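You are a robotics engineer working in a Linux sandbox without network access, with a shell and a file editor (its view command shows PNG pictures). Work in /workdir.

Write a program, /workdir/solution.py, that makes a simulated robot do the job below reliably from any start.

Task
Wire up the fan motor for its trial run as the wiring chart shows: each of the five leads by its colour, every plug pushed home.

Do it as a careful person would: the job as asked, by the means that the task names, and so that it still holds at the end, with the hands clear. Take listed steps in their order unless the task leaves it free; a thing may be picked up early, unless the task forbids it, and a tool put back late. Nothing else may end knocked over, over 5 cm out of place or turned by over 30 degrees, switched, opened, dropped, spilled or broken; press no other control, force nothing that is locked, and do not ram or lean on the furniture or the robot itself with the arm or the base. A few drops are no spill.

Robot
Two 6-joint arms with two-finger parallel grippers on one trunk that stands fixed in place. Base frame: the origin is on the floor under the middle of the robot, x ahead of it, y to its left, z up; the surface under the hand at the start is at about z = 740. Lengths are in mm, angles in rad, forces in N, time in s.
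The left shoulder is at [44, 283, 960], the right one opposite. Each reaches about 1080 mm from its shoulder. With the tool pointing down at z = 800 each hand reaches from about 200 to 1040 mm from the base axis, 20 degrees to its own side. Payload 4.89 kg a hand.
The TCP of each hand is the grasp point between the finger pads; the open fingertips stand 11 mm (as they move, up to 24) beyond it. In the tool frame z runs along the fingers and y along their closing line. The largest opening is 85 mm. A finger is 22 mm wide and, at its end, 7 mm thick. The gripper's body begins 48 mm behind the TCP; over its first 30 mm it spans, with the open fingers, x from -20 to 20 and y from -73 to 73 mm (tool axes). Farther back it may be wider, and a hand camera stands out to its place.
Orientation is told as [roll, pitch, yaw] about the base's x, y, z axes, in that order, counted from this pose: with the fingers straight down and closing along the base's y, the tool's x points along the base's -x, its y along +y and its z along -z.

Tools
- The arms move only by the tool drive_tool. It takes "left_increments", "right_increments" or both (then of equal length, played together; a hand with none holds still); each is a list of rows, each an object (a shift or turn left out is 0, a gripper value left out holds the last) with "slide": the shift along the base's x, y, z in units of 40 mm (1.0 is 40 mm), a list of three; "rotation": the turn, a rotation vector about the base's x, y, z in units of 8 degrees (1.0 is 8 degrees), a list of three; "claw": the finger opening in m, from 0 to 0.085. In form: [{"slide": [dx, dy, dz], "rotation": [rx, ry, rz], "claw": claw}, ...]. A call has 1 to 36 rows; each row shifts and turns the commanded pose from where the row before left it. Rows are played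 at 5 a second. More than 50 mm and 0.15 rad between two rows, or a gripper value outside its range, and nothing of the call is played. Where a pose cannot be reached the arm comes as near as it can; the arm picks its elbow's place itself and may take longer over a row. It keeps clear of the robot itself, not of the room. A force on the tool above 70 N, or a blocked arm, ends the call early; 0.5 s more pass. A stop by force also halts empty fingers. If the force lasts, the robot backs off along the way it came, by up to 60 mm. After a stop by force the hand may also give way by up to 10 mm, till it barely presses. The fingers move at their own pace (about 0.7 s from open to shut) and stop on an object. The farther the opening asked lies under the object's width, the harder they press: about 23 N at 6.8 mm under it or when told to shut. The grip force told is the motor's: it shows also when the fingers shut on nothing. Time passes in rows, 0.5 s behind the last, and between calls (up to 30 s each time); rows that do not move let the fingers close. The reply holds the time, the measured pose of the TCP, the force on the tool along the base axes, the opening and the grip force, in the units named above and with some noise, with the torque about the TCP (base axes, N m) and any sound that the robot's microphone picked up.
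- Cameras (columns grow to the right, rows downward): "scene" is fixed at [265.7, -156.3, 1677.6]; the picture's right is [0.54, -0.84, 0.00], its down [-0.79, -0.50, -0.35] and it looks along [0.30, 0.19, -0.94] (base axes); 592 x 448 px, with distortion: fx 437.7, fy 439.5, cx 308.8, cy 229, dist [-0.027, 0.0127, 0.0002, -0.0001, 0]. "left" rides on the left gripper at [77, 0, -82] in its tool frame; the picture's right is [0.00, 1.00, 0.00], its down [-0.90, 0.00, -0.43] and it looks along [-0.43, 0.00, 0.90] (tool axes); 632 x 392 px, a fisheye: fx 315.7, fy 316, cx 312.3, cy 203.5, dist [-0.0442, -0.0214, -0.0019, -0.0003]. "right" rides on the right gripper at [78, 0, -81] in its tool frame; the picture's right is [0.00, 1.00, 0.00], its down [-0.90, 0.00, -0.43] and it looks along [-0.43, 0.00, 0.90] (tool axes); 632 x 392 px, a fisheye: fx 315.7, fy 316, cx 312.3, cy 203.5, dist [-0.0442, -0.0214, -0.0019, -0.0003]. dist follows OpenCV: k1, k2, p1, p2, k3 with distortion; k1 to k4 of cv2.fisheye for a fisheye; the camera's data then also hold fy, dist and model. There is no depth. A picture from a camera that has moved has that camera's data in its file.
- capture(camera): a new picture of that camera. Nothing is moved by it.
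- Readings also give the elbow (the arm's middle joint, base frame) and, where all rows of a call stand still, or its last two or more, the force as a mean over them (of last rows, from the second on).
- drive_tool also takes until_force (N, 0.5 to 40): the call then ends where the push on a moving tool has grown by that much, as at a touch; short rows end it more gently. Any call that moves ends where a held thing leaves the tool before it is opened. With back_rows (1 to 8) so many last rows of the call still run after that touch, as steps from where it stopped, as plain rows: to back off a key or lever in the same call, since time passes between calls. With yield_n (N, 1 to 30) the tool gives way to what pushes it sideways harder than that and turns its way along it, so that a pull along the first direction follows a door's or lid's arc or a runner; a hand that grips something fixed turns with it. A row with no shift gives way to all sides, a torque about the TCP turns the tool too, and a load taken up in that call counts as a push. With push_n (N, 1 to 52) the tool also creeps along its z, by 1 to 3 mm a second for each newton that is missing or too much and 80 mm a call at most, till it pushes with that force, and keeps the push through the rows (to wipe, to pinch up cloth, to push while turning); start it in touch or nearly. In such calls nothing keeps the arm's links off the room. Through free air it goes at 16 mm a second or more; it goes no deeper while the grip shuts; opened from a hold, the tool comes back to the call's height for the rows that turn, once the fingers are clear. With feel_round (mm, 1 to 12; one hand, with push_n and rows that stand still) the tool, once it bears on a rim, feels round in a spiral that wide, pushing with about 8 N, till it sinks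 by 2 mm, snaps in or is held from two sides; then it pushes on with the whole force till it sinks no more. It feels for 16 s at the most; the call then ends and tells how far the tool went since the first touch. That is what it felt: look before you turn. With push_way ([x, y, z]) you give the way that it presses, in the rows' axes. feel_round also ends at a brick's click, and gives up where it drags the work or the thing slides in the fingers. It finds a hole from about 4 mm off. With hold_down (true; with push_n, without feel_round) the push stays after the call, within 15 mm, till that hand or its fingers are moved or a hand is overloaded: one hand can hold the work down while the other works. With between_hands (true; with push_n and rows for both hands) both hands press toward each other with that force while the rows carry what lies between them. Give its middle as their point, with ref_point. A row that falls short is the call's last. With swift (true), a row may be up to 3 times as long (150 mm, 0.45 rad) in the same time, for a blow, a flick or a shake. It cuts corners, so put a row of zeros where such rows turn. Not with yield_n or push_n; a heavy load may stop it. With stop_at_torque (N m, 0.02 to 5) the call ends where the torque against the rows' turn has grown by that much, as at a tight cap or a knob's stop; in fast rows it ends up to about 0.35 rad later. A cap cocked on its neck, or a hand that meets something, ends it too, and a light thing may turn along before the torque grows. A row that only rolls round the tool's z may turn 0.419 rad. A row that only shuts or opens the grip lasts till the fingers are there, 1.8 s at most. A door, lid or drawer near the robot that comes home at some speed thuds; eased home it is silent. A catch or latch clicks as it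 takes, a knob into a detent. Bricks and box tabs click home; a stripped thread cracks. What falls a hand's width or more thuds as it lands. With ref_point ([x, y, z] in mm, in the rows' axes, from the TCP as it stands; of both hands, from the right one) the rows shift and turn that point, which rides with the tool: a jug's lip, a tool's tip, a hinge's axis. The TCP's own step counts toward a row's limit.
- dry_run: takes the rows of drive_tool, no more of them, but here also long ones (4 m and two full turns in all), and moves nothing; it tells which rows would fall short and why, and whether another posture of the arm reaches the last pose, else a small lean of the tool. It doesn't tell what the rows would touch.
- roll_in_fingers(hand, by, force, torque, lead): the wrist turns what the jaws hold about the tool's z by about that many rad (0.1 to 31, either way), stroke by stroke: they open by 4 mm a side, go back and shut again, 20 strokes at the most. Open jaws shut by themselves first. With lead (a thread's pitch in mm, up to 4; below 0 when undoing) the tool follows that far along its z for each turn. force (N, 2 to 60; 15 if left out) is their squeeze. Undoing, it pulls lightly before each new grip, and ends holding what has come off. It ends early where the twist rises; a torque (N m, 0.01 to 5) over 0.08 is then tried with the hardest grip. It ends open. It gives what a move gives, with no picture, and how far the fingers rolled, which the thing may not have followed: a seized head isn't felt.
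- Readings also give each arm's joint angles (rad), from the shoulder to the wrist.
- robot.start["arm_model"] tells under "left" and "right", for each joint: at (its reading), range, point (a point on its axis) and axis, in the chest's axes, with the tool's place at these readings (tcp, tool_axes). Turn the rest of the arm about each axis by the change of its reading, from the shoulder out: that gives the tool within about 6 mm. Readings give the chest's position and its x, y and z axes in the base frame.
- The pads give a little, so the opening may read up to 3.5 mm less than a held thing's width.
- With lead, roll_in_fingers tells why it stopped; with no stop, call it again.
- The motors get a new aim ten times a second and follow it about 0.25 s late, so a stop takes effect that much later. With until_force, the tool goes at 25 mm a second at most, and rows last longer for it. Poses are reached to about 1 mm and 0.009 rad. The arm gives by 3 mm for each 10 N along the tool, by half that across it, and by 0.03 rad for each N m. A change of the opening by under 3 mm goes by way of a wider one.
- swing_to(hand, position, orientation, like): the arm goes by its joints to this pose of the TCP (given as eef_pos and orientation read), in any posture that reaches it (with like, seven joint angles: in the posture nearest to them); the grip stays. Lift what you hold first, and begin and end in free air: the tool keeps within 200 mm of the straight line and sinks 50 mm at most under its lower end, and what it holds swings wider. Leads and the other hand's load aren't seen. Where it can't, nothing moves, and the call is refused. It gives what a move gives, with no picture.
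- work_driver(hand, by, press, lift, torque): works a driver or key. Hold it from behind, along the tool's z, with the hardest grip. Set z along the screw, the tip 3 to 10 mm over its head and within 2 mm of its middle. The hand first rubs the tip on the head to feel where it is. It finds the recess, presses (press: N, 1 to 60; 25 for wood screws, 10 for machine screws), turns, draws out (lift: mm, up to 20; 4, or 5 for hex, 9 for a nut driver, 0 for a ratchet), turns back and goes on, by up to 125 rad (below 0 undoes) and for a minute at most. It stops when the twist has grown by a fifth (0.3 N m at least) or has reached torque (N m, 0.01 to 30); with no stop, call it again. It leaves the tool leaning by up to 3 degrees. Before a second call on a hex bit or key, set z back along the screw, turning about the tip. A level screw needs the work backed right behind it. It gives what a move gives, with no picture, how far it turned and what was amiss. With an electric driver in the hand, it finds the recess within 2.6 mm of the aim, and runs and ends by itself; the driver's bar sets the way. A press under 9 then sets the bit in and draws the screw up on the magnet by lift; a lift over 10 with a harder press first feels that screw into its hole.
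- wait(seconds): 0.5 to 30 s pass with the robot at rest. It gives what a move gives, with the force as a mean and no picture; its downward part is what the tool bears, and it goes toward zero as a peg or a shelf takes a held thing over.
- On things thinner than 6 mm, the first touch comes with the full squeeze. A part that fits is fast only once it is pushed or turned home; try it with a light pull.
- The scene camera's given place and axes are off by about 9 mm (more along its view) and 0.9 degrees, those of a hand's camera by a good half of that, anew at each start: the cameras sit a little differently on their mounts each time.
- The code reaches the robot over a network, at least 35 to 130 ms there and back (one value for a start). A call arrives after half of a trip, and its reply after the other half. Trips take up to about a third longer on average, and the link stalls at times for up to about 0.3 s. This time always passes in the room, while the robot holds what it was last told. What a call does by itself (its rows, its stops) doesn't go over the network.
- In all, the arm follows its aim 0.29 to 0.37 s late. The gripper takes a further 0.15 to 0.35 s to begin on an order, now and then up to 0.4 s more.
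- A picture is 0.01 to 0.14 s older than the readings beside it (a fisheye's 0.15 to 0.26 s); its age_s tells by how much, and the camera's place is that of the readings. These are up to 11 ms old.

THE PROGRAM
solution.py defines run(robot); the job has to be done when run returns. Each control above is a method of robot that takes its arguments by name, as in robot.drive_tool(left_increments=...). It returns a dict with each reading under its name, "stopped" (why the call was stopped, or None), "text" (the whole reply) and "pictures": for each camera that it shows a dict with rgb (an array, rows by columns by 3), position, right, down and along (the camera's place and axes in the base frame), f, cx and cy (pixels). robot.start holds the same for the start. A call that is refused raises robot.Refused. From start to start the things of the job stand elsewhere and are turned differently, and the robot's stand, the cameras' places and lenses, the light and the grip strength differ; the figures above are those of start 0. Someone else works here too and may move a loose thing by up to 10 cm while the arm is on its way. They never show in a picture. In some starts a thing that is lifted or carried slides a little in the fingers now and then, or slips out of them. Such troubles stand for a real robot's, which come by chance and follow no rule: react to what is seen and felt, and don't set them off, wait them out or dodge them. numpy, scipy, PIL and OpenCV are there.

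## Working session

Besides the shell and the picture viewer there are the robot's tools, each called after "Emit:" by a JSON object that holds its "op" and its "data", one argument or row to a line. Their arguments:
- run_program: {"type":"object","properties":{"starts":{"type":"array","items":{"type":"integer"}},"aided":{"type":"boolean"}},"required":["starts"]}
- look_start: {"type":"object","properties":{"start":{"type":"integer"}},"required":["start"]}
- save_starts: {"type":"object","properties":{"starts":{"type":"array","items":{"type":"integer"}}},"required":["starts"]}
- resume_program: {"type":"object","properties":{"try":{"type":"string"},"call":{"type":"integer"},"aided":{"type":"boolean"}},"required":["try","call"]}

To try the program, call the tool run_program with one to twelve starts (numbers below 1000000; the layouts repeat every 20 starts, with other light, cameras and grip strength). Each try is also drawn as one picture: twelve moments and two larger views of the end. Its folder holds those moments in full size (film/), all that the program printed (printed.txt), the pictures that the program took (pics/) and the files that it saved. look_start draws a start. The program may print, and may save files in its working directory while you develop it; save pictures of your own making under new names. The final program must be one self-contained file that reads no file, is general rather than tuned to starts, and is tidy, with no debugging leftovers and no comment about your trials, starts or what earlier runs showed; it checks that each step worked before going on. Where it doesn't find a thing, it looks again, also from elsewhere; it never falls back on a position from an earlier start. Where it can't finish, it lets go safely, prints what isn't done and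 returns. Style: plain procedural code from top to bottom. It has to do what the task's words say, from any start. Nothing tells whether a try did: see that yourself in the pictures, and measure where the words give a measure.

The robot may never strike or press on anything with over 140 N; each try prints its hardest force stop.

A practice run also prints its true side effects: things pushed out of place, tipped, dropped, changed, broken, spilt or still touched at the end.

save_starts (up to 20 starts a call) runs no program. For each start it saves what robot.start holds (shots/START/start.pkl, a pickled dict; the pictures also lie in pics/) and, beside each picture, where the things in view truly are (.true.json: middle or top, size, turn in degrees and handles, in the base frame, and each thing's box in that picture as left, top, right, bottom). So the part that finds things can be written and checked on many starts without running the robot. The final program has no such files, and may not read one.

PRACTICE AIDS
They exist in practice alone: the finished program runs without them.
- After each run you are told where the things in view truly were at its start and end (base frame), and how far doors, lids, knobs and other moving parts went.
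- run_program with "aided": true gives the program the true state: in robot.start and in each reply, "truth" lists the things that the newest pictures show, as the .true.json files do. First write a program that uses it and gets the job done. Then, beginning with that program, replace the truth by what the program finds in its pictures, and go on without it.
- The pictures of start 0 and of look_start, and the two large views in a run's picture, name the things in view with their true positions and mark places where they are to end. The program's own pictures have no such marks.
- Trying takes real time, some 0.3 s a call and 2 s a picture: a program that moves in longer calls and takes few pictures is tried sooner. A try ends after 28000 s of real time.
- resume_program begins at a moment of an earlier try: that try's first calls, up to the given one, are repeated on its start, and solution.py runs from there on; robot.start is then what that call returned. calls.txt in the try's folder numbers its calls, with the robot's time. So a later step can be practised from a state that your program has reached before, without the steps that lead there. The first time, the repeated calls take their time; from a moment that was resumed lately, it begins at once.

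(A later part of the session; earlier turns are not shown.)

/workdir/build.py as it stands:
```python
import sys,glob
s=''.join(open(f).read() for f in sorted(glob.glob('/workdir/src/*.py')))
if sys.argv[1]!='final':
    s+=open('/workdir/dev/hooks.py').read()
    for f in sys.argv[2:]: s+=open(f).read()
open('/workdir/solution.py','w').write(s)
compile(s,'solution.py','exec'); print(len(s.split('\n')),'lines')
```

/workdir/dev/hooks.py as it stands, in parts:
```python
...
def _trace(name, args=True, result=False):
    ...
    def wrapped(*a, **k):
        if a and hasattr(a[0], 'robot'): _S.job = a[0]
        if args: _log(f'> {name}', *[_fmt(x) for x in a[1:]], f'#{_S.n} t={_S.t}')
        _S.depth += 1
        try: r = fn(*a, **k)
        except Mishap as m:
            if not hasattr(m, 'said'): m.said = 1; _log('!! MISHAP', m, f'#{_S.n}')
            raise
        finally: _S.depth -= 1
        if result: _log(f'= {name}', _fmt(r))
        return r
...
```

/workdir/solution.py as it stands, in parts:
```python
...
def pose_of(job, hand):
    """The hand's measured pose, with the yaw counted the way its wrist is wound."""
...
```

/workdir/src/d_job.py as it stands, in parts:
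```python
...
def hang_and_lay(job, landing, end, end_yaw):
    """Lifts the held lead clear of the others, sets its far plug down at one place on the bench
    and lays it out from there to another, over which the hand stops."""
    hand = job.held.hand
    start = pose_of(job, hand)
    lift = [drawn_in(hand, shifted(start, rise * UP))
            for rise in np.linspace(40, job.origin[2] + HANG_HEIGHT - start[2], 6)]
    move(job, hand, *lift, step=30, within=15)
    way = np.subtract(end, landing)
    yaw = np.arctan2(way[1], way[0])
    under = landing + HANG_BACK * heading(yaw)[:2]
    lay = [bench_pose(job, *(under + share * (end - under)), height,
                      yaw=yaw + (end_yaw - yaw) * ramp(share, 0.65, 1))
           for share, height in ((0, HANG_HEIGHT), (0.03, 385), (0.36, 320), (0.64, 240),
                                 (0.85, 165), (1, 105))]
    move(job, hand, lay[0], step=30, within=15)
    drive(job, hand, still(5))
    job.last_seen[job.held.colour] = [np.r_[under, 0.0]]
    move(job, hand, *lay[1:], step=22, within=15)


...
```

Emit:
{"op": "run_program", "data": {
  "starts": [64,65,66,67,68,69],
  "aided": true
}}

```text
start 64: the program ran to its end; ended at 1093 s after 697 calls; force stops 0; side effects: none; picture: runs/021_start64/film.png
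truly, at the start (base frame, mm): red lead middle [498.0, 103.0, 743.0]; red plug middle [603.0, 138.0, 746.0], turned -87.0 degrees; red plug middle [606.0, 82.0, 746.0], turned -87.0 degrees; yellow lead middle [511.0, -179.0, 743.0]; yellow plug middle [600.0, -113.0, 746.0], turned -69.0 degrees; yellow plug middle [621.0, -166.0, 746.0], turned -68.0 degrees; black lead middle [501.0, 256.0, 743.0]; black plug middle [611.0, 273.0, 746.0], turned -96.0 degrees; black plug middle [605.0, 218.0, 746.0], turned -96.0 degrees; blue lead middle [536.0, -273.0, 743.0]; blue plug middle [637.0, -228.0, 746.0], turned -80.0 degrees; blue plug middle [647.0, -283.0, 746.0], turned -80.0 degrees; white lead middle [497.0, -28.0, 743.0]; white plug middle [588.0, 35.0, 746.0], turned -70.0 degrees; white plug middle [607.0, -18.0, 746.0], turned -70.0 degrees; wound stator middle [550.0, -445.0, 811.0], turned -90.0 degrees
truly, at the end (base frame, mm): red lead middle [609.0, 222.0, 767.0]; red plug middle [709.0, 270.0, 782.0], turned -90.0 degrees; red plug middle [709.0, 146.0, 782.0], turned -90.0 degrees; yellow lead middle [616.0, 138.0, 784.0]; yellow plug middle [709.0, 218.0, 782.0], turned -90.0 degrees; yellow plug middle [709.0, 22.0, 782.0], turned -90.0 degrees; black lead middle [610.0, 46.0, 772.0]; black plug middle [709.0, 94.0, 782.0], turned -90.0 degrees; black plug middle [709.0, -30.0, 782.0], turned -90.0 degrees; blue lead middle [645.0, -102.0, 776.0]; blue plug middle [709.0, -206.0, 782.0], turned -90.0 degrees; blue plug middle [709.0, -82.0, 782.0], turned 90.0 degrees; white lead middle [606.0, -197.0, 760.0]; white plug middle [709.0, -134.0, 782.0], turned -90.0 degrees; white plug middle [709.0, -258.0, 782.0], turned -90.0 degrees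; blue bearing middle [505.0, -550.0, 745.0], turned -90.0 degrees
Trouble: the blue plug did not go into motor RUN.
Trouble: the right hand did not get to its place.
Trouble: the black plug did not go into motor NEUT.
Trouble: the red plug did not go into supply LIVE.
Trouble: the yellow plug did not go into motor LIVE.
All five leads are plugged home as the chart shows.
sim 1092.7 real 1439 calls 697

start 65: the program ran to its end; ended at 1171 s after 739 calls; force stops 0; side effects: none; picture: runs/021_start65/film.png
truly, at the start (base frame, mm): red lead middle [535.0, 114.0, 743.0]; red plug middle [645.0, 128.0, 746.0], turned -98.0 degrees; red plug middle [637.0, 72.0, 746.0], turned -98.0 degrees; yellow lead middle [520.0, -132.0, 743.0]; yellow plug middle [611.0, -68.0, 746.0], turned -70.0 degrees; yellow plug middle [631.0, -120.0, 746.0], turned -70.0 degrees; black lead middle [526.0, 211.0, 743.0]; black plug middle [623.0, 265.0, 746.0], turned -75.0 degrees; black plug middle [637.0, 211.0, 746.0], turned -75.0 degrees; blue lead middle [478.0, -186.0, 744.0]; blue plug middle [588.0, -197.0, 747.0], turned -109.0 degrees; blue plug middle [569.0, -249.0, 746.0], turned -111.0 degrees; white lead middle [533.0, 4.0, 743.0]; white plug middle [639.0, 37.0, 746.0], turned -87.0 degrees; white plug middle [642.0, -19.0, 746.0], turned -87.0 degrees; wound stator middle [550.0, -445.0, 811.0], turned -90.0 degrees
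truly, at the end (base frame, mm): red lead middle [609.0, 218.0, 767.0]; red plug middle [709.0, 270.0, 782.0], turned -90.0 degrees; red plug middle [709.0, 146.0, 782.0], turned -90.0 degrees; yellow lead middle [616.0, 137.0, 784.0]; yellow plug middle [709.0, 218.0, 782.0], turned -90.0 degrees; yellow plug middle [709.0, 22.0, 782.0], turned -90.0 degrees; black lead middle [606.0, 35.0, 762.0]; black plug middle [709.0, 94.0, 782.0], turned -90.0 degrees; black plug middle [709.0, -30.0, 782.0], turned -90.0 degrees; blue lead middle [636.0, -129.0, 759.0]; blue plug middle [709.0, -206.0, 782.0], turned -90.0 degrees; blue plug middle [709.0, -82.0, 782.0], turned -90.0 degrees; white lead middle [606.0, -197.0, 760.0]; white plug middle [709.0, -134.0, 782.0], turned -90.0 degrees; white plug middle [709.0, -258.0, 782.0], turned -90.0 degrees; blue bearing middle [505.0, -550.0, 745.0], turned -90.0 degrees
Trouble: the blue plug slipped out of the fingers.
Trouble: the black plug slipped out of the fingers.
Trouble: something is in the way beside the black plug.
Trouble: the red plug did not go into supply LIVE.
Trouble: the yellow plug did not go into motor LIVE.
All five leads are plugged home as the chart shows.
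sim 1170.6 real 1444 calls 739

start 66: the program ran to its end; ended at 1113 s after 698 calls; force stops 0; side effects: none; picture: runs/021_start66/film.png
truly, at the start (base frame, mm): red lead middle [493.0, 78.0, 744.0]; red plug middle [582.0, 146.0, 746.0], turned -66.0 degrees; red plug middle [602.0, 93.0, 747.0], turned -67.0 degrees; yellow lead middle [542.0, -108.0, 743.0]; yellow plug middle [645.0, -66.0, 746.0], turned -82.0 degrees; yellow plug middle [652.0, -121.0, 746.0], turned -82.0 degrees; black lead middle [467.0, 222.0, 743.0]; black plug middle [558.0, 285.0, 746.0], turned -70.0 degrees; black plug middle [577.0, 232.0, 746.0], turned -70.0 degrees; blue lead middle [510.0, -228.0, 743.0]; blue plug middle [618.0, -200.0, 746.0], turned -89.0 degrees; blue plug middle [618.0, -256.0, 746.0], turned -89.0 degrees; white lead middle [531.0, 18.0, 744.0]; white plug middle [641.0, 32.0, 746.0], turned -96.0 degrees; white plug middle [635.0, -21.0, 746.0], turned -98.0 degrees; short fan blade middle [620.0, 431.0, 748.0], turned 0.0 degrees
truly, at the end (base frame, mm): red lead middle [612.0, 222.0, 762.0]; red plug middle [709.0, 270.0, 782.0], turned -90.0 degrees; red plug middle [709.0, 146.0, 782.0], turned -90.0 degrees; yellow lead middle [619.0, 115.0, 781.0]; yellow plug middle [709.0, 22.0, 782.0], turned -92.0 degrees; yellow plug middle [709.0, 218.0, 782.0], turned -90.0 degrees; black lead middle [608.0, 45.0, 764.0]; black plug middle [709.0, 94.0, 782.0], turned -90.0 degrees; black plug middle [709.0, -30.0, 782.0], turned -91.0 degrees; blue lead middle [621.0, -136.0, 761.0]; blue plug middle [709.0, -206.0, 782.0], turned -90.0 degrees; blue plug middle [709.0, -82.0, 782.0], turned -90.0 degrees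; white lead middle [606.0, -196.0, 760.0]; white plug middle [709.0, -134.0, 782.0], turned -90.0 degrees; white plug middle [709.0, -258.0, 782.0], turned -90.0 degrees; blue bearing middle [505.0, -550.0, 745.0], turned -90.0 degrees
Trouble: the black plug did not go into motor NEUT.
Trouble: the black plug did not go into motor NEUT.
Trouble: the red plug did not go into regulator IN.
Trouble: the yellow plug did not go into motor LIVE.
Trouble: the yellow plug did not go into motor LIVE.
All five leads are plugged home as the chart shows.
sim 1112.8 real 1480 calls 698

start 67: the program ran to its end; ended at 932 s after 550 calls; force stops 0; side effects: none; picture: runs/021_start67/film.png
truly, at the start (base frame, mm): red lead middle [507.0, 88.0, 743.0]; red plug middle [609.0, 131.0, 746.0], turned -82.0 degrees; red plug middle [617.0, 76.0, 746.0], turned -82.0 degrees; yellow lead middle [496.0, -129.0, 743.0]; yellow plug middle [602.0, -98.0, 746.0], turned -89.0 degrees; yellow plug middle [604.0, -154.0, 746.0], turned -89.0 degrees; black lead middle [530.0, 338.0, 743.0]; black plug middle [634.0, 300.0, 746.0], turned -125.0 degrees; black plug middle [602.0, 254.0, 746.0], turned -125.0 degrees; blue lead middle [550.0, -203.0, 743.0]; blue plug middle [665.0, -208.0, 746.0], turned -118.0 degrees; blue plug middle [639.0, -257.0, 746.0], turned -118.0 degrees; white lead middle [544.0, -26.0, 743.0]; white plug middle [649.0, 11.0, 746.0], turned -85.0 degrees; white plug middle [653.0, -45.0, 746.0], turned -85.0 degrees; wiring chart middle [895.0, 71.0, 873.0], turned -90.0 degrees
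truly, at the end (base frame, mm): red lead middle [643.0, 192.0, 759.0]; red plug middle [709.0, 146.0, 782.0], turned -90.0 degrees; red plug middle [709.0, 270.0, 782.0], turned -89.0 degrees; yellow lead middle [614.0, 121.0, 759.0]; yellow plug middle [709.0, 218.0, 782.0], turned -90.0 degrees; yellow plug middle [709.0, 22.0, 782.0], turned -90.0 degrees; black lead middle [606.0, 33.0, 760.0]; black plug middle [709.0, 94.0, 782.0], turned -90.0 degrees; black plug middle [709.0, -30.0, 782.0], turned -90.0 degrees; blue lead middle [608.0, -158.0, 760.0]; blue plug middle [709.0, -82.0, 782.0], turned -90.0 degrees; blue plug middle [709.0, -206.0, 782.0], turned -90.0 degrees; white lead middle [606.0, -201.0, 761.0]; white plug middle [709.0, -134.0, 782.0], turned -90.0 degrees; white plug middle [709.0, -258.0, 782.0], turned -91.0 degrees; blue bearing middle [505.0, -550.0, 745.0], turned -90.0 degrees
Trouble: the red plug did not go into regulator IN.
Trouble: the white plug was not gripped cleanly.
All five leads are plugged home as the chart shows.
sim 931.9 real 1162 calls 550

start 68: the program ran to its end; ended at 1206 s after 730 calls; force stops 0; side effects: none; picture: runs/021_start68/film.png
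truly, at the start (base frame, mm): red lead middle [491.0, 139.0, 743.0]; red plug middle [579.0, 212.0, 746.0], turned -62.0 degrees; red plug middle [594.0, 163.0, 747.0], turned -61.0 degrees; yellow lead middle [551.0, -65.0, 743.0]; yellow plug middle [662.0, -67.0, 746.0], turned -106.0 degrees; yellow plug middle [647.0, -120.0, 746.0], turned -106.0 degrees; black lead middle [551.0, 362.0, 743.0]; black plug middle [662.0, 354.0, 746.0], turned -109.0 degrees; black plug middle [643.0, 301.0, 746.0], turned -109.0 degrees; blue lead middle [467.0, -201.0, 743.0]; blue plug middle [571.0, -162.0, 746.0], turned -84.0 degrees; blue plug middle [577.0, -218.0, 746.0], turned -84.0 degrees; white lead middle [539.0, 88.0, 744.0]; white plug middle [647.0, 96.0, 746.0], turned -101.0 degrees; white plug middle [642.0, 43.0, 746.0], turned -99.0 degrees; wound stator middle [550.0, -395.0, 811.0], turned -90.0 degrees
truly, at the end (base frame, mm): red lead middle [639.0, 225.0, 767.0]; red plug middle [709.0, 196.0, 782.0], turned -90.0 degrees; red plug middle [709.0, 320.0, 782.0], turned -90.0 degrees; yellow lead middle [643.0, 164.0, 772.0]; yellow plug middle [709.0, 72.0, 782.0], turned -90.0 degrees; yellow plug middle [709.0, 268.0, 782.0], turned -90.0 degrees; black lead middle [633.0, 71.0, 760.0]; black plug middle [709.0, 20.0, 782.0], turned -90.0 degrees; black plug middle [709.0, 144.0, 782.0], turned -90.0 degrees; blue lead middle [608.0, -100.0, 762.0]; blue plug middle [709.0, -32.0, 782.0], turned -90.0 degrees; blue plug middle [709.0, -156.0, 782.0], turned -90.0 degrees; white lead middle [618.0, -138.0, 780.0]; white plug middle [709.0, -208.0, 782.0], turned -90.0 degrees; white plug middle [709.0, -84.0, 782.0], turned -90.0 degrees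; red bearing middle [510.0, -565.0, 745.0], turned -90.0 degrees
Trouble: the red plug slipped out of the fingers.
Trouble: the red plug did not go into regulator IN.
Trouble: the yellow plug did not go into regulator OUT.
Trouble: the blue plug did not go into capacitor A.
Trouble: the white plug did not go into motor START.
All five leads are plugged home as the chart shows.
sim 1205.8 real 1556 calls 730

start 69: the program ran to its end; ended at 1006 s after 615 calls; force stops 0; side effects: none; picture: runs/021_start69/film.png
truly, at the start (base frame, mm): red lead middle [549.0, 147.0, 743.0]; red plug middle [659.0, 132.0, 746.0], turned -112.0 degrees; red plug middle [638.0, 80.0, 746.0], turned -112.0 degrees; yellow lead middle [509.0, -163.0, 743.0]; yellow plug middle [596.0, -94.0, 746.0], turned -66.0 degrees; yellow plug middle [618.0, -145.0, 746.0], turned -66.0 degrees; black lead middle [542.0, 286.0, 743.0]; black plug middle [653.0, 280.0, 746.0], turned -108.0 degrees; black plug middle [636.0, 226.0, 746.0], turned -108.0 degrees; blue lead middle [570.0, -338.0, 743.0]; blue plug middle [653.0, -265.0, 746.0], turned -63.0 degrees; blue plug middle [679.0, -315.0, 746.0], turned -63.0 degrees; white lead middle [522.0, 16.0, 743.0]; white plug middle [633.0, 26.0, 746.0], turned -100.0 degrees; white plug middle [623.0, -29.0, 746.0], turned -100.0 degrees; wound stator middle [550.0, -445.0, 811.0], turned -90.0 degrees
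truly, at the end (base frame, mm): red lead middle [610.0, 228.0, 763.0]; red plug middle [709.0, 270.0, 782.0], turned -90.0 degrees; red plug middle [709.0, 146.0, 782.0], turned -90.0 degrees; yellow lead middle [616.0, 111.0, 764.0]; yellow plug middle [709.0, 22.0, 782.0], turned -90.0 degrees; yellow plug middle [709.0, 218.0, 782.0], turned -90.0 degrees; black lead middle [634.0, 20.0, 761.0]; black plug middle [709.0, -30.0, 782.0], turned -90.0 degrees; black plug middle [709.0, 94.0, 782.0], turned -90.0 degrees; blue lead middle [606.0, -144.0, 760.0]; blue plug middle [709.0, -82.0, 782.0], turned -90.0 degrees; blue plug middle [709.0, -206.0, 782.0], turned -90.0 degrees; white lead middle [608.0, -206.0, 771.0]; white plug middle [709.0, -134.0, 782.0], turned -89.0 degrees; white plug middle [709.0, -258.0, 782.0], turned -90.0 degrees; blue bearing middle [505.0, -550.0, 745.0], turned -90.0 degrees
Trouble: the white plug did not go into motor START.
Trouble: the red plug did not go into supply LIVE.
Trouble: the yellow plug did not go into regulator OUT.
All five leads are plugged home as the chart shows.
sim 1006.4 real 1280 calls 615
```

```bash
cd /workdir; for k in 64 65 66 67 68 69; do echo == $k; grep -E "TILT|ASKEW|MISHAP|lay_anew" runs/021_start$k/log.txt | sed 's/  */ /g; s/!! MISHAP//; s/\(ASKEW 0...\)[0-9]*/\1/' | tr '\n' ';'; echo; done; python3 ins.py 021_start66 | cut -c1-200; grep -B14 "did not get to" runs/021_start64/log.txt | sed 's/  */ /g' | cut -c1-260
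```

```text
== 64
 ASKEW 0.45;  the blue plug did not go into motor RUN #146; TILT blue 2 -3.5 true [(-4, 7.0)]; ASKEW 0.58;  the right hand did not get to its place #215; TILT white 2 0.0 true [(0, 6.0)]; TILT white 2 0.0 true [(0, 6.0)]; ASKEW 0.65;  the black plug did not go into motor NEUT #380; TILT black 2 22.3 true [(18, 13.0)]; ASKEW 0.62;  the red plug did not go into supply LIVE #497; TILT red 2 17.6 true [(18, 12.0)]; ASKEW 0.57;  the yellow plug did not go into motor LIVE #616; TILT yellow 2 17.1 true [(17, 12.0)];
== 65
 ASKEW 0.58;  the blue plug slipped out of the fingers #132; TILT blue 2 0.0 true [(0, 6.0)]; ASKEW 0.68;  the black plug slipped out of the fingers #334; TILT black 1 0.0 true [(30, 27.0)];  something is in the way beside the black plug #367; > lay_anew black 3 #381 t=628.2; TILT black 1 0.0 true [(3, 7.0)]; ASKEW 0.52;  the red plug did not go into supply LIVE #535; TILT red 2 20.4 true [(18, 12.0)]; ASKEW 0.61;  the yellow plug did not go into motor LIVE #663; TILT yellow 2 19.9 true [(17, 12.0)];
== 66
 ASKEW 0.61;  the black plug did not go into motor NEUT #295; TILT black 2 27.0 true [(18, 12.0)];  the black plug did not go into motor NEUT #333; TILT black 2 19.6 true [(18, 12.0)]; ASKEW 0.63;  the red plug did not go into regulator IN #424; TILT red 1 21.2 true [(21, 13.0)]; TILT red 2 0.0 true [(0, 7.0)]; ASKEW 0.66;  the yellow plug did not go into motor LIVE #587; TILT yellow 2 -4.1 true [(0, 7.0)];  the yellow plug did not go into motor LIVE #621; TILT yellow 2 -3.9 true [(0, 7.0)];
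== 67
 ASKEW 0.47;  the red plug did not go into regulator IN #186; TILT red 1 0.0 true [(4, 8.0)]; TILT red 2 0.0 true [(0, 6.0)]; ASKEW 0.66;  the white plug was not gripped cleanly #433; TILT white 2 0.0 true [(-2, 7.0)]; TILT white 2 0.0 true [(0, 6.0)];
== 68
  the red plug slipped out of the fingers #45; TILT red 2 0.0 true [(-1, 7.0)]; ASKEW 0.65; TILT red 2 0.0 true [(-1, 7.0)];  the red plug did not go into regulator IN #225;  the yellow plug did not go into regulator OUT #267; TILT yellow 2 20.7 true [(19, 12.0)]; TILT yellow 2 0.0 true [(0, 7.0)]; ASKEW 0.49;  the blue plug did not go into capacitor A #394; TILT blue 2 21.4 true [(20, 13.0)]; TILT blue 2 0.0 true [(0, 6.0)]; ASKEW 0.51;  the white plug did not go into motor START #562; TILT white 2 0.0 true [(0, 7.0)]; TILT red 1 0.0 true [(0, 7.0)]; TILT red 2 0.0 true [(0, 6.0)];
== 69
 ASKEW 0.59;  the white plug did not go into motor START #216; TILT white 2 19.9 true [(17, 12.0)]; ASKEW 0.61;  the red plug did not go into supply LIVE #409; TILT red 2 18.7 true [(19, 13.0)]; ASKEW 0.65;  the yellow plug did not go into regulator OUT #495; TILT yellow 2 0.0 true [(0, 6.0)]; TILT yellow 2 0.0 true [(0, 6.0)];
== 021_start66 origin err [-0.2  0.8  0.5]
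  H8 g27.6 dz-21.7 t90 e(-0.3,+0.0) | S6 g26.3 dz-20.1 t90 e(-0.5,+0.2) | H9 g26.4 dz-20.5 t90 e(+0.2,+0.1) | S7 g26.5 dz-20.3 t90 e(+0.4,-0.1)
  H3 g26.2 dz-20.2 t90 e(-0.3,-0.1) | S5 g27.7 dz-27.4 t126 e(+1.6,+8.2) | S5 g30.7 dz-24.4 t80 e(+0.8,-9.7) BLOCK | S5 g29.6 dz-21.4 t88 e(-0.4,-3.5) BLOCK
  H0 g29.2 dz-27.2 t121 e(+1.8,+8.3) | H0 g30.6 dz-21.7 t89 e(+0.7,-1.9) BLOCK | S2 g24.4 dz-18.2 t91 e(+0.7,+0.3) | H1 g26.6 dz-19.5 t88 e(+0.5,+0.2)
  S4 g28.7 dz-28.9 t128 e(+1.2,+9.0) | S4 g29.8 dz-17.2 t115 e(+1.0,+16.6) BLOCK | S4 g26.5 dz-19.8 t95 e(+0.3,+0.6)
 ASKEW 0.5887198224067751
 > take right <white [-136.4 28.3] 20d s0.88 r30/30> 0.36 #203 t=332.8
 . #204 r4 p=[-126.9 31.2 115.6] yaw=0.35 F=[0.2, -0.7, -0.3] w=23.7 
 = find_plugs [<white [-116.2 -24.2] 21d s0.97 r30/26> <white [-135.2 28.7] 20d s0.90 r30/30>]
 . #207 r11 p=[-114.7 37.4 45.7] yaw=0.36 F=[0.2, 0.0, -0.5] w=23.7 {'until_force': 10} 
 . #208 r2 p=[-115.7 35.7 45.4] yaw=0.35 F=[0.0, -0.3, 0.6] w=23.7 {'until_force': 10} 
 . #209 r6 p=[-116.9 35.1 28.3] yaw=0.35 F=[0.1, 0.0, -0.1] w=23.7 {'until_force': 7} 
 . #210 r3 p=[-116.9 35.1 28.5] yaw=0.35 F=[0.3, -0.1, 0.4] w=12.8 
 > hang_and_lay [-415 -124.00] [-62 -264.00] 0.00 #210 t=345.3
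 . #211 r18 p=[-119.5 33.6 304.2] yaw=0.35 F=[-0.3, 0.2, -0.6] w=12.8 
 . #212 r6 p=[-120. 32.8 308.8] yaw=0.35 F=[0.1, 0.0, -0.2] w=12.8 
 . #213 r6 p=[-120.6 31.8 312.7] yaw=0.35 F=[-0.3, -0.8, 0.2] w=12.8 
 . #214 r6 p=[-121.2 31.1 316.6] yaw=0.35 F=[0.6, -0.2, -0.3] w=12.8 
 . #215 r6 p=[-122.3 31.4 319.3] yaw=0.35 F=[0.1, 0.8, 0.8] w=12.8 
 !! MISHAP the right hand did not get to its place #215
```

```bash
cd /workdir && python3 - <<'E'
p='src/d_job.py'; s=open(p).read()
old='''    start = pose_of(job, hand)
    lift = ['''
new='''    start = pose_of(job, hand)
    start[3:5] = 0.0
    lift = ['''
assert s.count(old)==1
s=s.replace(old,new)
open(p,'w').write(s)
E
cp -r src src_021
python3 build.py final; awk 'length>100{print FILENAME": "FNR": "length}' solution.py; python3 -m pyflakes solution.py 2>&1 | head; python3 - <<'E'
import ast,re,collections
s=open('/workdir/solution.py').read(); t=ast.parse(s)
names=[n.name for n in t.body if isinstance(n,(ast.FunctionDef,ast.ClassDef))]+[x.id for n in t.body if isinstance(n,ast.Assign) for y in n.targets for x in ast.walk(y) if isinstance(x,ast.Name)]
c=collections.Counter(re.findall(r'\w+',s)); print('unused',[n for n in names if c[n]<2])
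for f in t.body:
    if isinstance(f,ast.FunctionDef):
        used={x.id for x in ast.walk(f) if isinstance(x,ast.Name) and isinstance(x.ctx,ast.Load)}
        un=[a.arg for a in f.args.args if a.arg not in used]+[x.id for x in ast.walk(f) if isinstance(x,ast.Name) and isinstance(x.ctx,ast.Store) and x.id not in used and x.id!='_']
        if un: print(f.name,un)
print([l for l in s.split('\n') if re.search(r'truth|open\(|trial|debug|start \d',l)])
E
tail -c 300 solution.py
```

```text
1085 lines
python3.13: No module named pyflakes
unused ['run']
[]
pt(job, park, job.at_work)
    for colour, sockets in WIRING.items():
        for socket in set(sockets) - home:
            print(f"Not done: the {colour} lead is not home in {SOCKETS[socket]}.")
    if len(home) == len(SOCKETS):
        print("All five leads are plugged home as the chart shows.")
```

Emit:
{"op": "run_program", "data": {
  "starts": [100,1201,2302,3403,4504,5605,6706,7807,8908,10009,11110,12211]
}}

```text
start 100: the program ran to its end; ended at 826 s after 476 calls; force stops 0; side effects: none; picture: runs/022_start100/film.png
truly, at the start (base frame, mm): red lead middle [524.0, 96.0, 744.0]; red plug middle [632.0, 139.0, 746.0], turned -84.0 degrees; red plug middle [625.0, 84.0, 746.0], turned -76.0 degrees; yellow lead middle [512.0, -82.0, 743.0]; yellow plug middle [623.0, -82.0, 746.0], turned -105.0 degrees; yellow plug middle [609.0, -136.0, 746.0], turned -105.0 degrees; black lead middle [502.0, 244.0, 743.0]; black plug middle [603.0, 288.0, 746.0], turned -81.0 degrees; black plug middle [612.0, 233.0, 746.0], turned -81.0 degrees; blue lead middle [481.0, -227.0, 743.0]; blue plug middle [585.0, -189.0, 746.0], turned -84.0 degrees; blue plug middle [590.0, -244.0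, 746.0], turned -84.0 degrees; white lead middle [564.0, 15.0, 744.0]; white plug middle [667.0, 50.0, 746.0], turned -86.0 degrees; white plug middle [675.0, -6.0, 746.0], turned -86.0 degrees; short fan blade middle [620.0, 431.0, 748.0], turned 0.0 degrees
truly, at the end (base frame, mm): red lead middle [607.0, 212.0, 759.0]; red plug middle [709.0, 270.0, 782.0], turned -90.0 degrees; red plug middle [709.0, 146.0, 782.0], turned -90.0 degrees; yellow lead middle [613.0, 122.0, 762.0]; yellow plug middle [709.0, 218.0, 782.0], turned -90.0 degrees; yellow plug middle [709.0, 22.0, 782.0], turned -90.0 degrees; black lead middle [606.0, 34.0, 760.0]; black plug middle [709.0, 94.0, 782.0], turned -90.0 degrees; black plug middle [709.0, -30.0, 782.0], turned -90.0 degrees; blue lead middle [628.0, -133.0, 760.0]; blue plug middle [709.0, -206.0, 782.0], turned -90.0 degrees; blue plug middle [709.0, -82.0, 782.0], turned -90.0 degrees; white lead middle [620.0, -187.0, 763.0]; white plug middle [709.0, -258.0, 782.0], turned -90.0 degrees; white plug middle [709.0, -134.0, 782.0], turned -90.0 degrees; blue bearing middle [505.0, -550.0, 745.0], turned -90.0 degrees
All five leads are plugged home as the chart shows.

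start 1201: the program ran to its end; ended at 789 s after 463 calls; force stops 0; side effects: none; picture: runs/022_start1201/film.png
truly, at the start (base frame, mm): red lead middle [561.0, 168.0, 743.0]; red plug middle [670.0, 187.0, 746.0], turned -95.0 degrees; red plug middle [665.0, 131.0, 746.0], turned -95.0 degrees; yellow lead middle [603.0, -91.0, 747.0]; yellow plug middle [701.0, -41.0, 746.0], turned -74.0 degrees; yellow plug middle [716.0, -95.0, 746.0], turned -74.0 degrees; black lead middle [600.0, 292.0, 743.0]; black plug middle [705.0, 329.0, 746.0], turned -85.0 degrees; black plug middle [710.0, 274.0, 746.0], turned -85.0 degrees; blue lead middle [535.0, -112.0, 743.0]; blue plug middle [642.0, -142.0, 746.0], turned -120.0 degrees; blue plug middle [614.0, -190.0, 746.0], turned -120.0 degrees; white lead middle [604.0, -21.0, 743.0]; white plug middle [683.0, 57.0, 746.0], turned -60.0 degrees; white plug middle [711.0, 8.0, 746.0], turned -60.0 degrees; short fan blade middle [670.0, 481.0, 748.0], turned 0.0 degrees
truly, at the end (base frame, mm): red lead middle [657.0, 260.0, 758.0]; red plug middle [759.0, 320.0, 782.0], turned -90.0 degrees; red plug middle [759.0, 196.0, 782.0], turned -90.0 degrees; yellow lead middle [662.0, 174.0, 765.0]; yellow plug middle [759.0, 268.0, 782.0], turned -90.0 degrees; yellow plug middle [759.0, 72.0, 782.0], turned -90.0 degrees; black lead middle [656.0, 83.0, 760.0]; black plug middle [759.0, 144.0, 782.0], turned -90.0 degrees; black plug middle [759.0, 20.0, 782.0], turned -90.0 degrees; blue lead middle [670.0, -87.0, 760.0]; blue plug middle [759.0, -156.0, 782.0], turned -90.0 degrees; blue plug middle [759.0, -32.0, 782.0], turned -90.0 degrees; white lead middle [657.0, -150.0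, 759.0]; white plug middle [759.0, -84.0, 782.0], turned -90.0 degrees; white plug middle [759.0, -208.0, 782.0], turned -90.0 degrees; red bearing middle [560.0, -565.0, 745.0], turned -90.0 degrees
All five leads are plugged home as the chart shows.

start 2302: the program ran to its end; ended at 779 s after 465 calls; force stops 0; side effects: none; picture: runs/022_start2302/film.png
truly, at the start (base frame, mm): red lead middle [557.0, 156.0, 743.0]; red plug middle [668.0, 157.0, 746.0], turned -105.0 degrees; red plug middle [654.0, 102.0, 746.0], turned -105.0 degrees; yellow lead middle [541.0, -116.0, 743.0]; yellow plug middle [638.0, -61.0, 746.0], turned -76.0 degrees; yellow plug middle [652.0, -116.0, 746.0], turned -76.0 degrees; black lead middle [563.0, 275.0, 743.0]; black plug middle [668.0, 312.0, 746.0], turned -86.0 degrees; black plug middle [672.0, 256.0, 746.0], turned -86.0 degrees; blue lead middle [471.0, -272.0, 743.0]; blue plug middle [562.0, -208.0, 746.0], turned -70.0 degrees; blue plug middle [581.0, -261.0, 746.0], turned -70.0 degrees; white lead middle [537.0, 18.0, 743.0]; white plug middle [647.0, 33.0, 746.0], turned -97.0 degrees; white plug middle [640.0, -23.0, 746.0], turned -97.0 degrees; wound stator middle [550.0, -445.0, 811.0], turned -90.0 degrees
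truly, at the end (base frame, mm): red lead middle [607.0, 211.0, 758.0]; red plug middle [709.0, 270.0, 782.0], turned -90.0 degrees; red plug middle [709.0, 146.0, 782.0], turned -90.0 degrees; yellow lead middle [613.0, 123.0, 762.0]; yellow plug middle [709.0, 218.0, 782.0], turned -90.0 degrees; yellow plug middle [709.0, 22.0, 782.0], turned -90.0 degrees; black lead middle [606.0, 34.0, 760.0]; black plug middle [709.0, 94.0, 782.0], turned -90.0 degrees; black plug middle [709.0, -30.0, 782.0], turned -90.0 degrees; blue lead middle [607.0, -144.0, 759.0]; blue plug middle [709.0, -82.0, 782.0], turned -90.0 degrees; blue plug middle [709.0, -206.0, 782.0], turned -90.0 degrees; white lead middle [621.0, -180.0, 761.0]; white plug middle [709.0, -258.0, 782.0], turned -90.0 degrees; white plug middle [709.0, -134.0, 782.0], turned -90.0 degrees; blue bearing middle [505.0, -550.0, 745.0], turned -90.0 degrees
All five leads are plugged home as the chart shows.

start 3403: the program ran to its end; ended at 943 s after 555 calls; force stops 0; side effects: none; picture: runs/022_start3403/film.png
truly, at the start (base frame, mm): red lead middle [531.0, 143.0, 745.0]; red plug middle [638.0, 172.0, 747.0], turned -87.0 degrees; red plug middle [638.0, 116.0, 746.0], turned -90.0 degrees; yellow lead middle [526.0, -99.0, 743.0]; yellow plug middle [631.0, -64.0, 746.0], turned -87.0 degrees; yellow plug middle [635.0, -120.0, 746.0], turned -87.0 degrees; black lead middle [530.0, 193.0, 743.0]; black plug middle [601.0, 279.0, 746.0], turned -55.0 degrees; black plug middle [634.0, 233.0, 746.0], turned -54.0 degrees; blue lead middle [555.0, -311.0, 743.0]; blue plug middle [657.0, -267.0, 746.0], turned -81.0 degrees; blue plug middle [666.0, -323.0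, 746.0], turned -81.0 degrees; white lead middle [537.0, 0.0, 743.0]; white plug middle [636.0, 51.0, 746.0], turned -77.0 degrees; white plug middle [648.0, -3.0, 746.0], turned -77.0 degrees; wiring chart middle [900.0, 99.0, 873.0], turned -92.0 degrees
truly, at the end (base frame, mm): red lead middle [611.0, 189.0, 762.0]; red plug middle [709.0, 146.0, 782.0], turned -90.0 degrees; red plug middle [709.0, 270.0, 782.0], turned -90.0 degrees; yellow lead middle [612.0, 123.0, 763.0]; yellow plug middle [709.0, 218.0, 782.0], turned -90.0 degrees; yellow plug middle [709.0, 22.0, 782.0], turned -90.0 degrees; black lead middle [606.0, 34.0, 760.0]; black plug middle [709.0, 94.0, 782.0], turned -90.0 degrees; black plug middle [709.0, -30.0, 782.0], turned -90.0 degrees; blue lead middle [623.0, -136.0, 761.0]; blue plug middle [709.0, -206.0, 782.0], turned -90.0 degrees; blue plug middle [709.0, -82.0, 782.0], turned -90.0 degrees; white lead middle [610.0, -189.0, 764.0]; white plug middle [709.0, -134.0, 782.0], turned -91.0 degrees; white plug middle [709.0, -258.0, 782.0], turned -90.0 degrees; blue bearing middle [505.0, -550.0, 745.0], turned -90.0 degrees
Trouble: the white plug did not go into motor START.
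All five leads are plugged home as the chart shows.

start 4504: the program ran to its end; ended at 859 s after 509 calls; force stops 0; side effects: none; picture: runs/022_start4504/film.png
truly, at the start (base frame, mm): red lead middle [498.0, 103.0, 743.0]; red plug middle [603.0, 138.0, 746.0], turned -87.0 degrees; red plug middle [606.0, 82.0, 746.0], turned -87.0 degrees; yellow lead middle [511.0, -179.0, 743.0]; yellow plug middle [600.0, -113.0, 746.0], turned -69.0 degrees; yellow plug middle [621.0, -166.0, 746.0], turned -68.0 degrees; black lead middle [501.0, 256.0, 743.0]; black plug middle [611.0, 273.0, 746.0], turned -96.0 degrees; black plug middle [605.0, 218.0, 746.0], turned -96.0 degrees; blue lead middle [536.0, -273.0, 743.0]; blue plug middle [637.0, -228.0, 746.0], turned -80.0 degrees; blue plug middle [647.0, -283.0, 746.0], turned -80.0 degrees; white lead middle [497.0, -28.0, 743.0]; white plug middle [588.0, 35.0, 746.0], turned -70.0 degrees; white plug middle [607.0, -18.0, 746.0], turned -70.0 degrees; wound stator middle [550.0, -445.0, 811.0], turned -90.0 degrees
truly, at the end (base frame, mm): red lead middle [607.0, 213.0, 759.0]; red plug middle [709.0, 270.0, 782.0], turned -89.0 degrees; red plug middle [709.0, 146.0, 782.0], turned -90.0 degrees; yellow lead middle [618.0, 108.0, 764.0]; yellow plug middle [709.0, 22.0, 782.0], turned -90.0 degrees; yellow plug middle [709.0, 218.0, 782.0], turned -90.0 degrees; black lead middle [606.0, 33.0, 760.0]; black plug middle [709.0, 94.0, 782.0], turned -90.0 degrees; black plug middle [709.0, -30.0, 782.0], turned -90.0 degrees; blue lead middle [625.0, -134.0, 760.0]; blue plug middle [709.0, -206.0, 782.0], turned -90.0 degrees; blue plug middle [709.0, -82.0, 782.0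], turned -90.0 degrees; white lead middle [606.0, -197.0, 760.0]; white plug middle [709.0, -134.0, 782.0], turned -90.0 degrees; white plug middle [709.0, -258.0, 782.0], turned -90.0 degrees; blue bearing middle [505.0, -550.0, 745.0], turned -90.0 degrees
Trouble: the black plug did not go into supply NEUT.
All five leads are plugged home as the chart shows.

start 5605: the program ran to its end; ended at 825 s after 489 calls; force stops 0; side effects: none; picture: runs/022_start5605/film.png
truly, at the start (base frame, mm): red lead middle [535.0, 114.0, 743.0]; red plug middle [645.0, 128.0, 746.0], turned -98.0 degrees; red plug middle [637.0, 72.0, 746.0], turned -98.0 degrees; yellow lead middle [520.0, -132.0, 743.0]; yellow plug middle [611.0, -68.0, 746.0], turned -70.0 degrees; yellow plug middle [631.0, -120.0, 746.0], turned -70.0 degrees; black lead middle [526.0, 211.0, 743.0]; black plug middle [623.0, 265.0, 746.0], turned -75.0 degrees; black plug middle [637.0, 211.0, 746.0], turned -75.0 degrees; blue lead middle [478.0, -186.0, 744.0]; blue plug middle [588.0, -197.0, 747.0], turned -109.0 degrees; blue plug middle [569.0, -249.0, 746.0], turned -111.0 degrees; white lead middle [533.0, 4.0, 743.0]; white plug middle [639.0, 37.0, 746.0], turned -87.0 degrees; white plug middle [642.0, -19.0, 746.0], turned -87.0 degrees; wound stator middle [550.0, -445.0, 811.0], turned -90.0 degrees
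truly, at the end (base frame, mm): red lead middle [607.0, 212.0, 759.0]; red plug middle [709.0, 270.0, 782.0], turned -90.0 degrees; red plug middle [709.0, 146.0, 782.0], turned -90.0 degrees; yellow lead middle [613.0, 123.0, 763.0]; yellow plug middle [709.0, 218.0, 782.0], turned -90.0 degrees; yellow plug middle [709.0, 22.0, 782.0], turned -90.0 degrees; black lead middle [606.0, 33.0, 760.0]; black plug middle [709.0, 94.0, 782.0], turned -90.0 degrees; black plug middle [709.0, -30.0, 782.0], turned -90.0 degrees; blue lead middle [617.0, -139.0, 761.0]; blue plug middle [709.0, -206.0, 782.0], turned -90.0 degrees; blue plug middle [709.0, -82.0, 782.0], turned -90.0 degrees; white lead middle [606.0, -197.0, 760.0]; white plug middle [709.0, -134.0, 782.0], turned -90.0 degrees; white plug middle [709.0, -258.0, 782.0], turned -90.0 degrees; blue bearing middle [505.0, -550.0, 745.0], turned -90.0 degrees
All five leads are plugged home as the chart shows.

start 6706: the program ran to its end; ended at 888 s after 533 calls; force stops 0; side effects: none; picture: runs/022_start6706/film.png
truly, at the start (base frame, mm): red lead middle [493.0, 78.0, 744.0]; red plug middle [582.0, 146.0, 746.0], turned -66.0 degrees; red plug middle [602.0, 93.0, 747.0], turned -67.0 degrees; yellow lead middle [542.0, -108.0, 743.0]; yellow plug middle [645.0, -66.0, 746.0], turned -82.0 degrees; yellow plug middle [652.0, -121.0, 746.0], turned -82.0 degrees; black lead middle [467.0, 222.0, 743.0]; black plug middle [558.0, 285.0, 746.0], turned -70.0 degrees; black plug middle [577.0, 232.0, 746.0], turned -70.0 degrees; blue lead middle [510.0, -228.0, 743.0]; blue plug middle [618.0, -200.0, 746.0], turned -89.0 degrees; blue plug middle [618.0, -256.0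, 746.0], turned -89.0 degrees; white lead middle [531.0, 18.0, 744.0]; white plug middle [641.0, 32.0, 746.0], turned -96.0 degrees; white plug middle [635.0, -21.0, 746.0], turned -98.0 degrees; short fan blade middle [620.0, 431.0, 748.0], turned 0.0 degrees
truly, at the end (base frame, mm): red lead middle [615.0, 187.0, 761.0]; red plug middle [709.0, 146.0, 782.0], turned -90.0 degrees; red plug middle [709.0, 270.0, 782.0], turned -90.0 degrees; yellow lead middle [615.0, 113.0, 763.0]; yellow plug middle [709.0, 22.0, 782.0], turned -90.0 degrees; yellow plug middle [709.0, 218.0, 782.0], turned -90.0 degrees; black lead middle [606.0, 33.0, 760.0]; black plug middle [709.0, 94.0, 782.0], turned -90.0 degrees; black plug middle [709.0, -30.0, 782.0], turned -90.0 degrees; blue lead middle [620.0, -137.0, 760.0]; blue plug middle [709.0, -206.0, 782.0], turned -90.0 degrees; blue plug middle [709.0, -82.0, 782.0], turned -90.0 degrees; white lead middle [606.0, -197.0, 760.0]; white plug middle [709.0, -134.0, 782.0], turned -90.0 degrees; white plug middle [709.0, -258.0, 782.0], turned -90.0 degrees; blue bearing middle [505.0, -550.0, 745.0], turned -90.0 degrees
Trouble: the red plug slipped out of the fingers.
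All five leads are plugged home as the chart shows.

start 7807: the program ran to its end; ended at 960 s after 589 calls; force stops 0; side effects: none; picture: runs/022_start7807/film.png
truly, at the start (base frame, mm): red lead middle [507.0, 88.0, 743.0]; red plug middle [609.0, 131.0, 746.0], turned -82.0 degrees; red plug middle [617.0, 76.0, 746.0], turned -82.0 degrees; yellow lead middle [496.0, -129.0, 743.0]; yellow plug middle [602.0, -98.0, 746.0], turned -89.0 degrees; yellow plug middle [604.0, -154.0, 746.0], turned -89.0 degrees; black lead middle [530.0, 338.0, 743.0]; black plug middle [634.0, 300.0, 746.0], turned -125.0 degrees; black plug middle [602.0, 254.0, 746.0], turned -125.0 degrees; blue lead middle [550.0, -203.0, 743.0]; blue plug middle [665.0, -208.0, 746.0], turned -118.0 degrees; blue plug middle [639.0, -257.0, 746.0], turned -118.0 degrees; white lead middle [544.0, -26.0, 743.0]; white plug middle [649.0, 11.0, 746.0], turned -85.0 degrees; white plug middle [653.0, -45.0, 746.0], turned -85.0 degrees; short fan blade middle [620.0, 431.0, 748.0], turned 0.0 degrees
truly, at the end (base frame, mm): red lead middle [607.0, 211.0, 757.0]; red plug middle [709.0, 270.0, 782.0], turned -90.0 degrees; red plug middle [709.0, 146.0, 782.0], turned -90.0 degrees; yellow lead middle [614.0, 117.0, 760.0]; yellow plug middle [709.0, 22.0, 782.0], turned -90.0 degrees; yellow plug middle [709.0, 218.0, 782.0], turned -90.0 degrees; black lead middle [633.0, 18.0, 761.0]; black plug middle [709.0, -30.0, 782.0], turned -90.0 degrees; black plug middle [709.0, 94.0, 782.0], turned -90.0 degrees; blue lead middle [609.0, -155.0, 761.0]; blue plug middle [709.0, -206.0, 782.0], turned -90.0 degrees; blue plug middle [709.0, -82.0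, 782.0], turned -90.0 degrees; white lead middle [607.0, -184.0, 765.0]; white plug middle [709.0, -258.0, 782.0], turned -90.0 degrees; white plug middle [709.0, -134.0, 782.0], turned -90.0 degrees; blue bearing middle [505.0, -550.0, 745.0], turned -90.0 degrees
All five leads are plugged home as the chart shows.

start 8908: the program ran to its end; ended at 800 s after 469 calls; force stops 0; side effects: none; picture: runs/022_start8908/film.png
truly, at the start (base frame, mm): red lead middle [491.0, 139.0, 743.0]; red plug middle [579.0, 212.0, 746.0], turned -62.0 degrees; red plug middle [594.0, 163.0, 747.0], turned -61.0 degrees; yellow lead middle [551.0, -65.0, 743.0]; yellow plug middle [662.0, -67.0, 746.0], turned -106.0 degrees; yellow plug middle [647.0, -120.0, 746.0], turned -106.0 degrees; black lead middle [551.0, 362.0, 743.0]; black plug middle [662.0, 354.0, 746.0], turned -109.0 degrees; black plug middle [643.0, 301.0, 746.0], turned -109.0 degrees; blue lead middle [467.0, -201.0, 743.0]; blue plug middle [571.0, -162.0, 746.0], turned -84.0 degrees; blue plug middle [577.0, -218.0, 746.0], turned -84.0 degrees; white lead middle [539.0, 88.0, 744.0]; white plug middle [647.0, 96.0, 746.0], turned -101.0 degrees; white plug middle [642.0, 43.0, 746.0], turned -99.0 degrees; wiring chart middle [895.0, 139.0, 873.0], turned -90.0 degrees
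truly, at the end (base frame, mm): red lead middle [613.0, 235.0, 762.0]; red plug middle [709.0, 196.0, 782.0], turned -90.0 degrees; red plug middle [709.0, 320.0, 782.0], turned -90.0 degrees; yellow lead middle [615.0, 174.0, 763.0]; yellow plug middle [709.0, 72.0, 782.0], turned -90.0 degrees; yellow plug middle [709.0, 268.0, 782.0], turned -90.0 degrees; black lead middle [606.0, 84.0, 760.0]; black plug middle [709.0, 144.0, 782.0], turned -90.0 degrees; black plug middle [709.0, 20.0, 782.0], turned -90.0 degrees; blue lead middle [619.0, -90.0, 761.0]; blue plug middle [709.0, -156.0, 782.0], turned -90.0 degrees; blue plug middle [709.0, -32.0, 782.0], turned -90.0 degrees; white lead middle [621.0, -138.0, 761.0]; white plug middle [709.0, -208.0, 782.0], turned -90.0 degrees; white plug middle [709.0, -84.0, 782.0], turned -90.0 degrees; red bearing middle [510.0, -565.0, 745.0], turned -90.0 degrees
All five leads are plugged home as the chart shows.

start 10009: the program ran to its end; ended at 837 s after 468 calls; force stops 0; side effects: none; picture: runs/022_start10009/film.png
truly, at the start (base frame, mm): red lead middle [549.0, 146.0, 743.0]; red plug middle [659.0, 132.0, 746.0], turned -112.0 degrees; red plug middle [638.0, 80.0, 746.0], turned -112.0 degrees; yellow lead middle [509.0, -163.0, 743.0]; yellow plug middle [596.0, -94.0, 746.0], turned -67.0 degrees; yellow plug middle [618.0, -146.0, 746.0], turned -67.0 degrees; black lead middle [542.0, 286.0, 743.0]; black plug middle [653.0, 279.0, 746.0], turned -108.0 degrees; black plug middle [636.0, 226.0, 746.0], turned -108.0 degrees; blue lead middle [570.0, -339.0, 743.0]; blue plug middle [653.0, -266.0, 746.0], turned -63.0 degrees; blue plug middle [679.0, -316.0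, 746.0], turned -63.0 degrees; white lead middle [522.0, 16.0, 743.0]; white plug middle [633.0, 26.0, 746.0], turned -100.0 degrees; white plug middle [623.0, -30.0, 746.0], turned -100.0 degrees; wound stator middle [550.0, -445.0, 811.0], turned -90.0 degrees
truly, at the end (base frame, mm): red lead middle [610.0, 194.0, 760.0]; red plug middle [709.0, 146.0, 782.0], turned -90.0 degrees; red plug middle [709.0, 270.0, 782.0], turned -90.0 degrees; yellow lead middle [613.0, 122.0, 761.0]; yellow plug middle [709.0, 218.0, 782.0], turned -90.0 degrees; yellow plug middle [709.0, 22.0, 782.0], turned -90.0 degrees; black lead middle [606.0, 34.0, 760.0]; black plug middle [709.0, 94.0, 782.0], turned -90.0 degrees; black plug middle [709.0, -30.0, 782.0], turned -90.0 degrees; blue lead middle [615.0, -141.0, 761.0]; blue plug middle [709.0, -206.0, 782.0], turned -90.0 degrees; blue plug middle [709.0, -82.0, 782.0], turned -90.0 degrees; white lead middle [609.0, -196.0, 763.0]; white plug middle [709.0, -258.0, 782.0], turned -90.0 degrees; white plug middle [709.0, -134.0, 782.0], turned -90.0 degrees; blue bearing middle [505.0, -550.0, 745.0], turned -90.0 degrees
All five leads are plugged home as the chart shows.

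start 11110: the program ran to its end; ended at 841 s after 485 calls; force stops 0; side effects: none; picture: runs/022_start11110/film.png
truly, at the start (base frame, mm): red lead middle [515.0, 109.0, 743.0]; red plug middle [625.0, 124.0, 746.0], turned -97.0 degrees; red plug middle [619.0, 69.0, 746.0], turned -97.0 degrees; yellow lead middle [540.0, -91.0, 743.0]; yellow plug middle [650.0, -73.0, 746.0], turned -96.0 degrees; yellow plug middle [644.0, -129.0, 746.0], turned -96.0 degrees; black lead middle [437.0, 242.0, 743.0]; black plug middle [546.0, 260.0, 746.0], turned -95.0 degrees; black plug middle [541.0, 204.0, 746.0], turned -95.0 degrees; blue lead middle [491.0, -274.0, 743.0]; blue plug middle [592.0, -227.0, 746.0], turned -80.0 degrees; blue plug middle [602.0, -282.0, 746.0], turned -80.0 degrees; white lead middle [514.0, 2.0, 743.0]; white plug middle [623.0, 26.0, 746.0], turned -93.0 degrees; white plug middle [620.0, -30.0, 746.0], turned -93.0 degrees; wound stator middle [550.0, -445.0, 811.0], turned -90.0 degrees
truly, at the end (base frame, mm): red lead middle [615.0, 187.0, 761.0]; red plug middle [709.0, 146.0, 782.0], turned -90.0 degrees; red plug middle [709.0, 270.0, 782.0], turned -90.0 degrees; yellow lead middle [614.0, 113.0, 762.0]; yellow plug middle [709.0, 22.0, 782.0], turned -90.0 degrees; yellow plug middle [709.0, 218.0, 782.0], turned -90.0 degrees; black lead middle [606.0, 33.0, 760.0]; black plug middle [709.0, 94.0, 782.0], turned -90.0 degrees; black plug middle [709.0, -30.0, 782.0], turned -90.0 degrees; blue lead middle [619.0, -138.0, 760.0]; blue plug middle [709.0, -206.0, 782.0], turned -90.0 degrees; blue plug middle [709.0, -82.0, 782.0], turned -90.0 degrees; white lead middle [606.0,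 -197.0, 760.0]; white plug middle [709.0, -134.0, 782.0], turned -90.0 degrees; white plug middle [709.0, -258.0, 782.0], turned -90.0 degrees; blue bearing middle [505.0, -550.0, 745.0], turned -90.0 degrees
All five leads are plugged home as the chart shows.

start 12211: the program ran to its end; ended at 818 s after 483 calls; force stops 0; side effects: none; picture: runs/022_start12211/film.png
truly, at the start (base frame, mm): red lead middle [507.0, 160.0, 744.0]; red plug middle [614.0, 190.0, 747.0], turned -88.0 degrees; red plug middle [616.0, 131.0, 746.0], turned -92.0 degrees; yellow lead middle [596.0, -39.0, 743.0]; yellow plug middle [702.0, -7.0, 746.0], turned -89.0 degrees; yellow plug middle [704.0, -63.0, 746.0], turned -88.0 degrees; black lead middle [535.0, 233.0, 743.0]; black plug middle [605.0, 320.0, 746.0], turned -53.0 degrees; black plug middle [638.0, 275.0, 746.0], turned -53.0 degrees; blue lead middle [599.0, -194.0, 743.0]; blue plug middle [710.0, -194.0, 746.0], turned -104.0 degrees; blue plug middle [696.0, -248.0, 746.0], turned -104.0 degrees; white lead middle [592.0, 87.0, 743.0]; white plug middle [703.0, 117.0, 746.0], turned -98.0 degrees; white plug middle [695.0, 62.0, 746.0], turned -98.0 degrees; wound stator middle [600.0, -395.0, 811.0], turned -90.0 degrees
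truly, at the end (base frame, mm): red lead middle [662.0, 237.0, 763.0]; red plug middle [759.0, 196.0, 782.0], turned -90.0 degrees; red plug middle [759.0, 320.0, 782.0], turned -90.0 degrees; yellow lead middle [662.0, 172.0, 765.0]; yellow plug middle [759.0, 268.0, 782.0], turned -90.0 degrees; yellow plug middle [759.0, 72.0, 782.0], turned -90.0 degrees; black lead middle [656.0, 83.0, 760.0]; black plug middle [759.0, 144.0, 782.0], turned -90.0 degrees; black plug middle [759.0, 20.0, 782.0], turned -90.0 degrees; blue lead middle [670.0, -88.0, 761.0]; blue plug middle [759.0, -156.0, 782.0], turned -90.0 degrees; blue plug middle [759.0, -32.0, 782.0], turned -90.0 degrees; white lead middle [657.0, -136.0, 767.0]; white plug middle [759.0, -84.0, 782.0], turned 91.0 degrees; white plug middle [759.0, -208.0, 782.0], turned 90.0 degrees; red bearing middle [560.0, -565.0, 745.0], turned -90.0 degrees
All five leads are plugged home as the chart shows.
```

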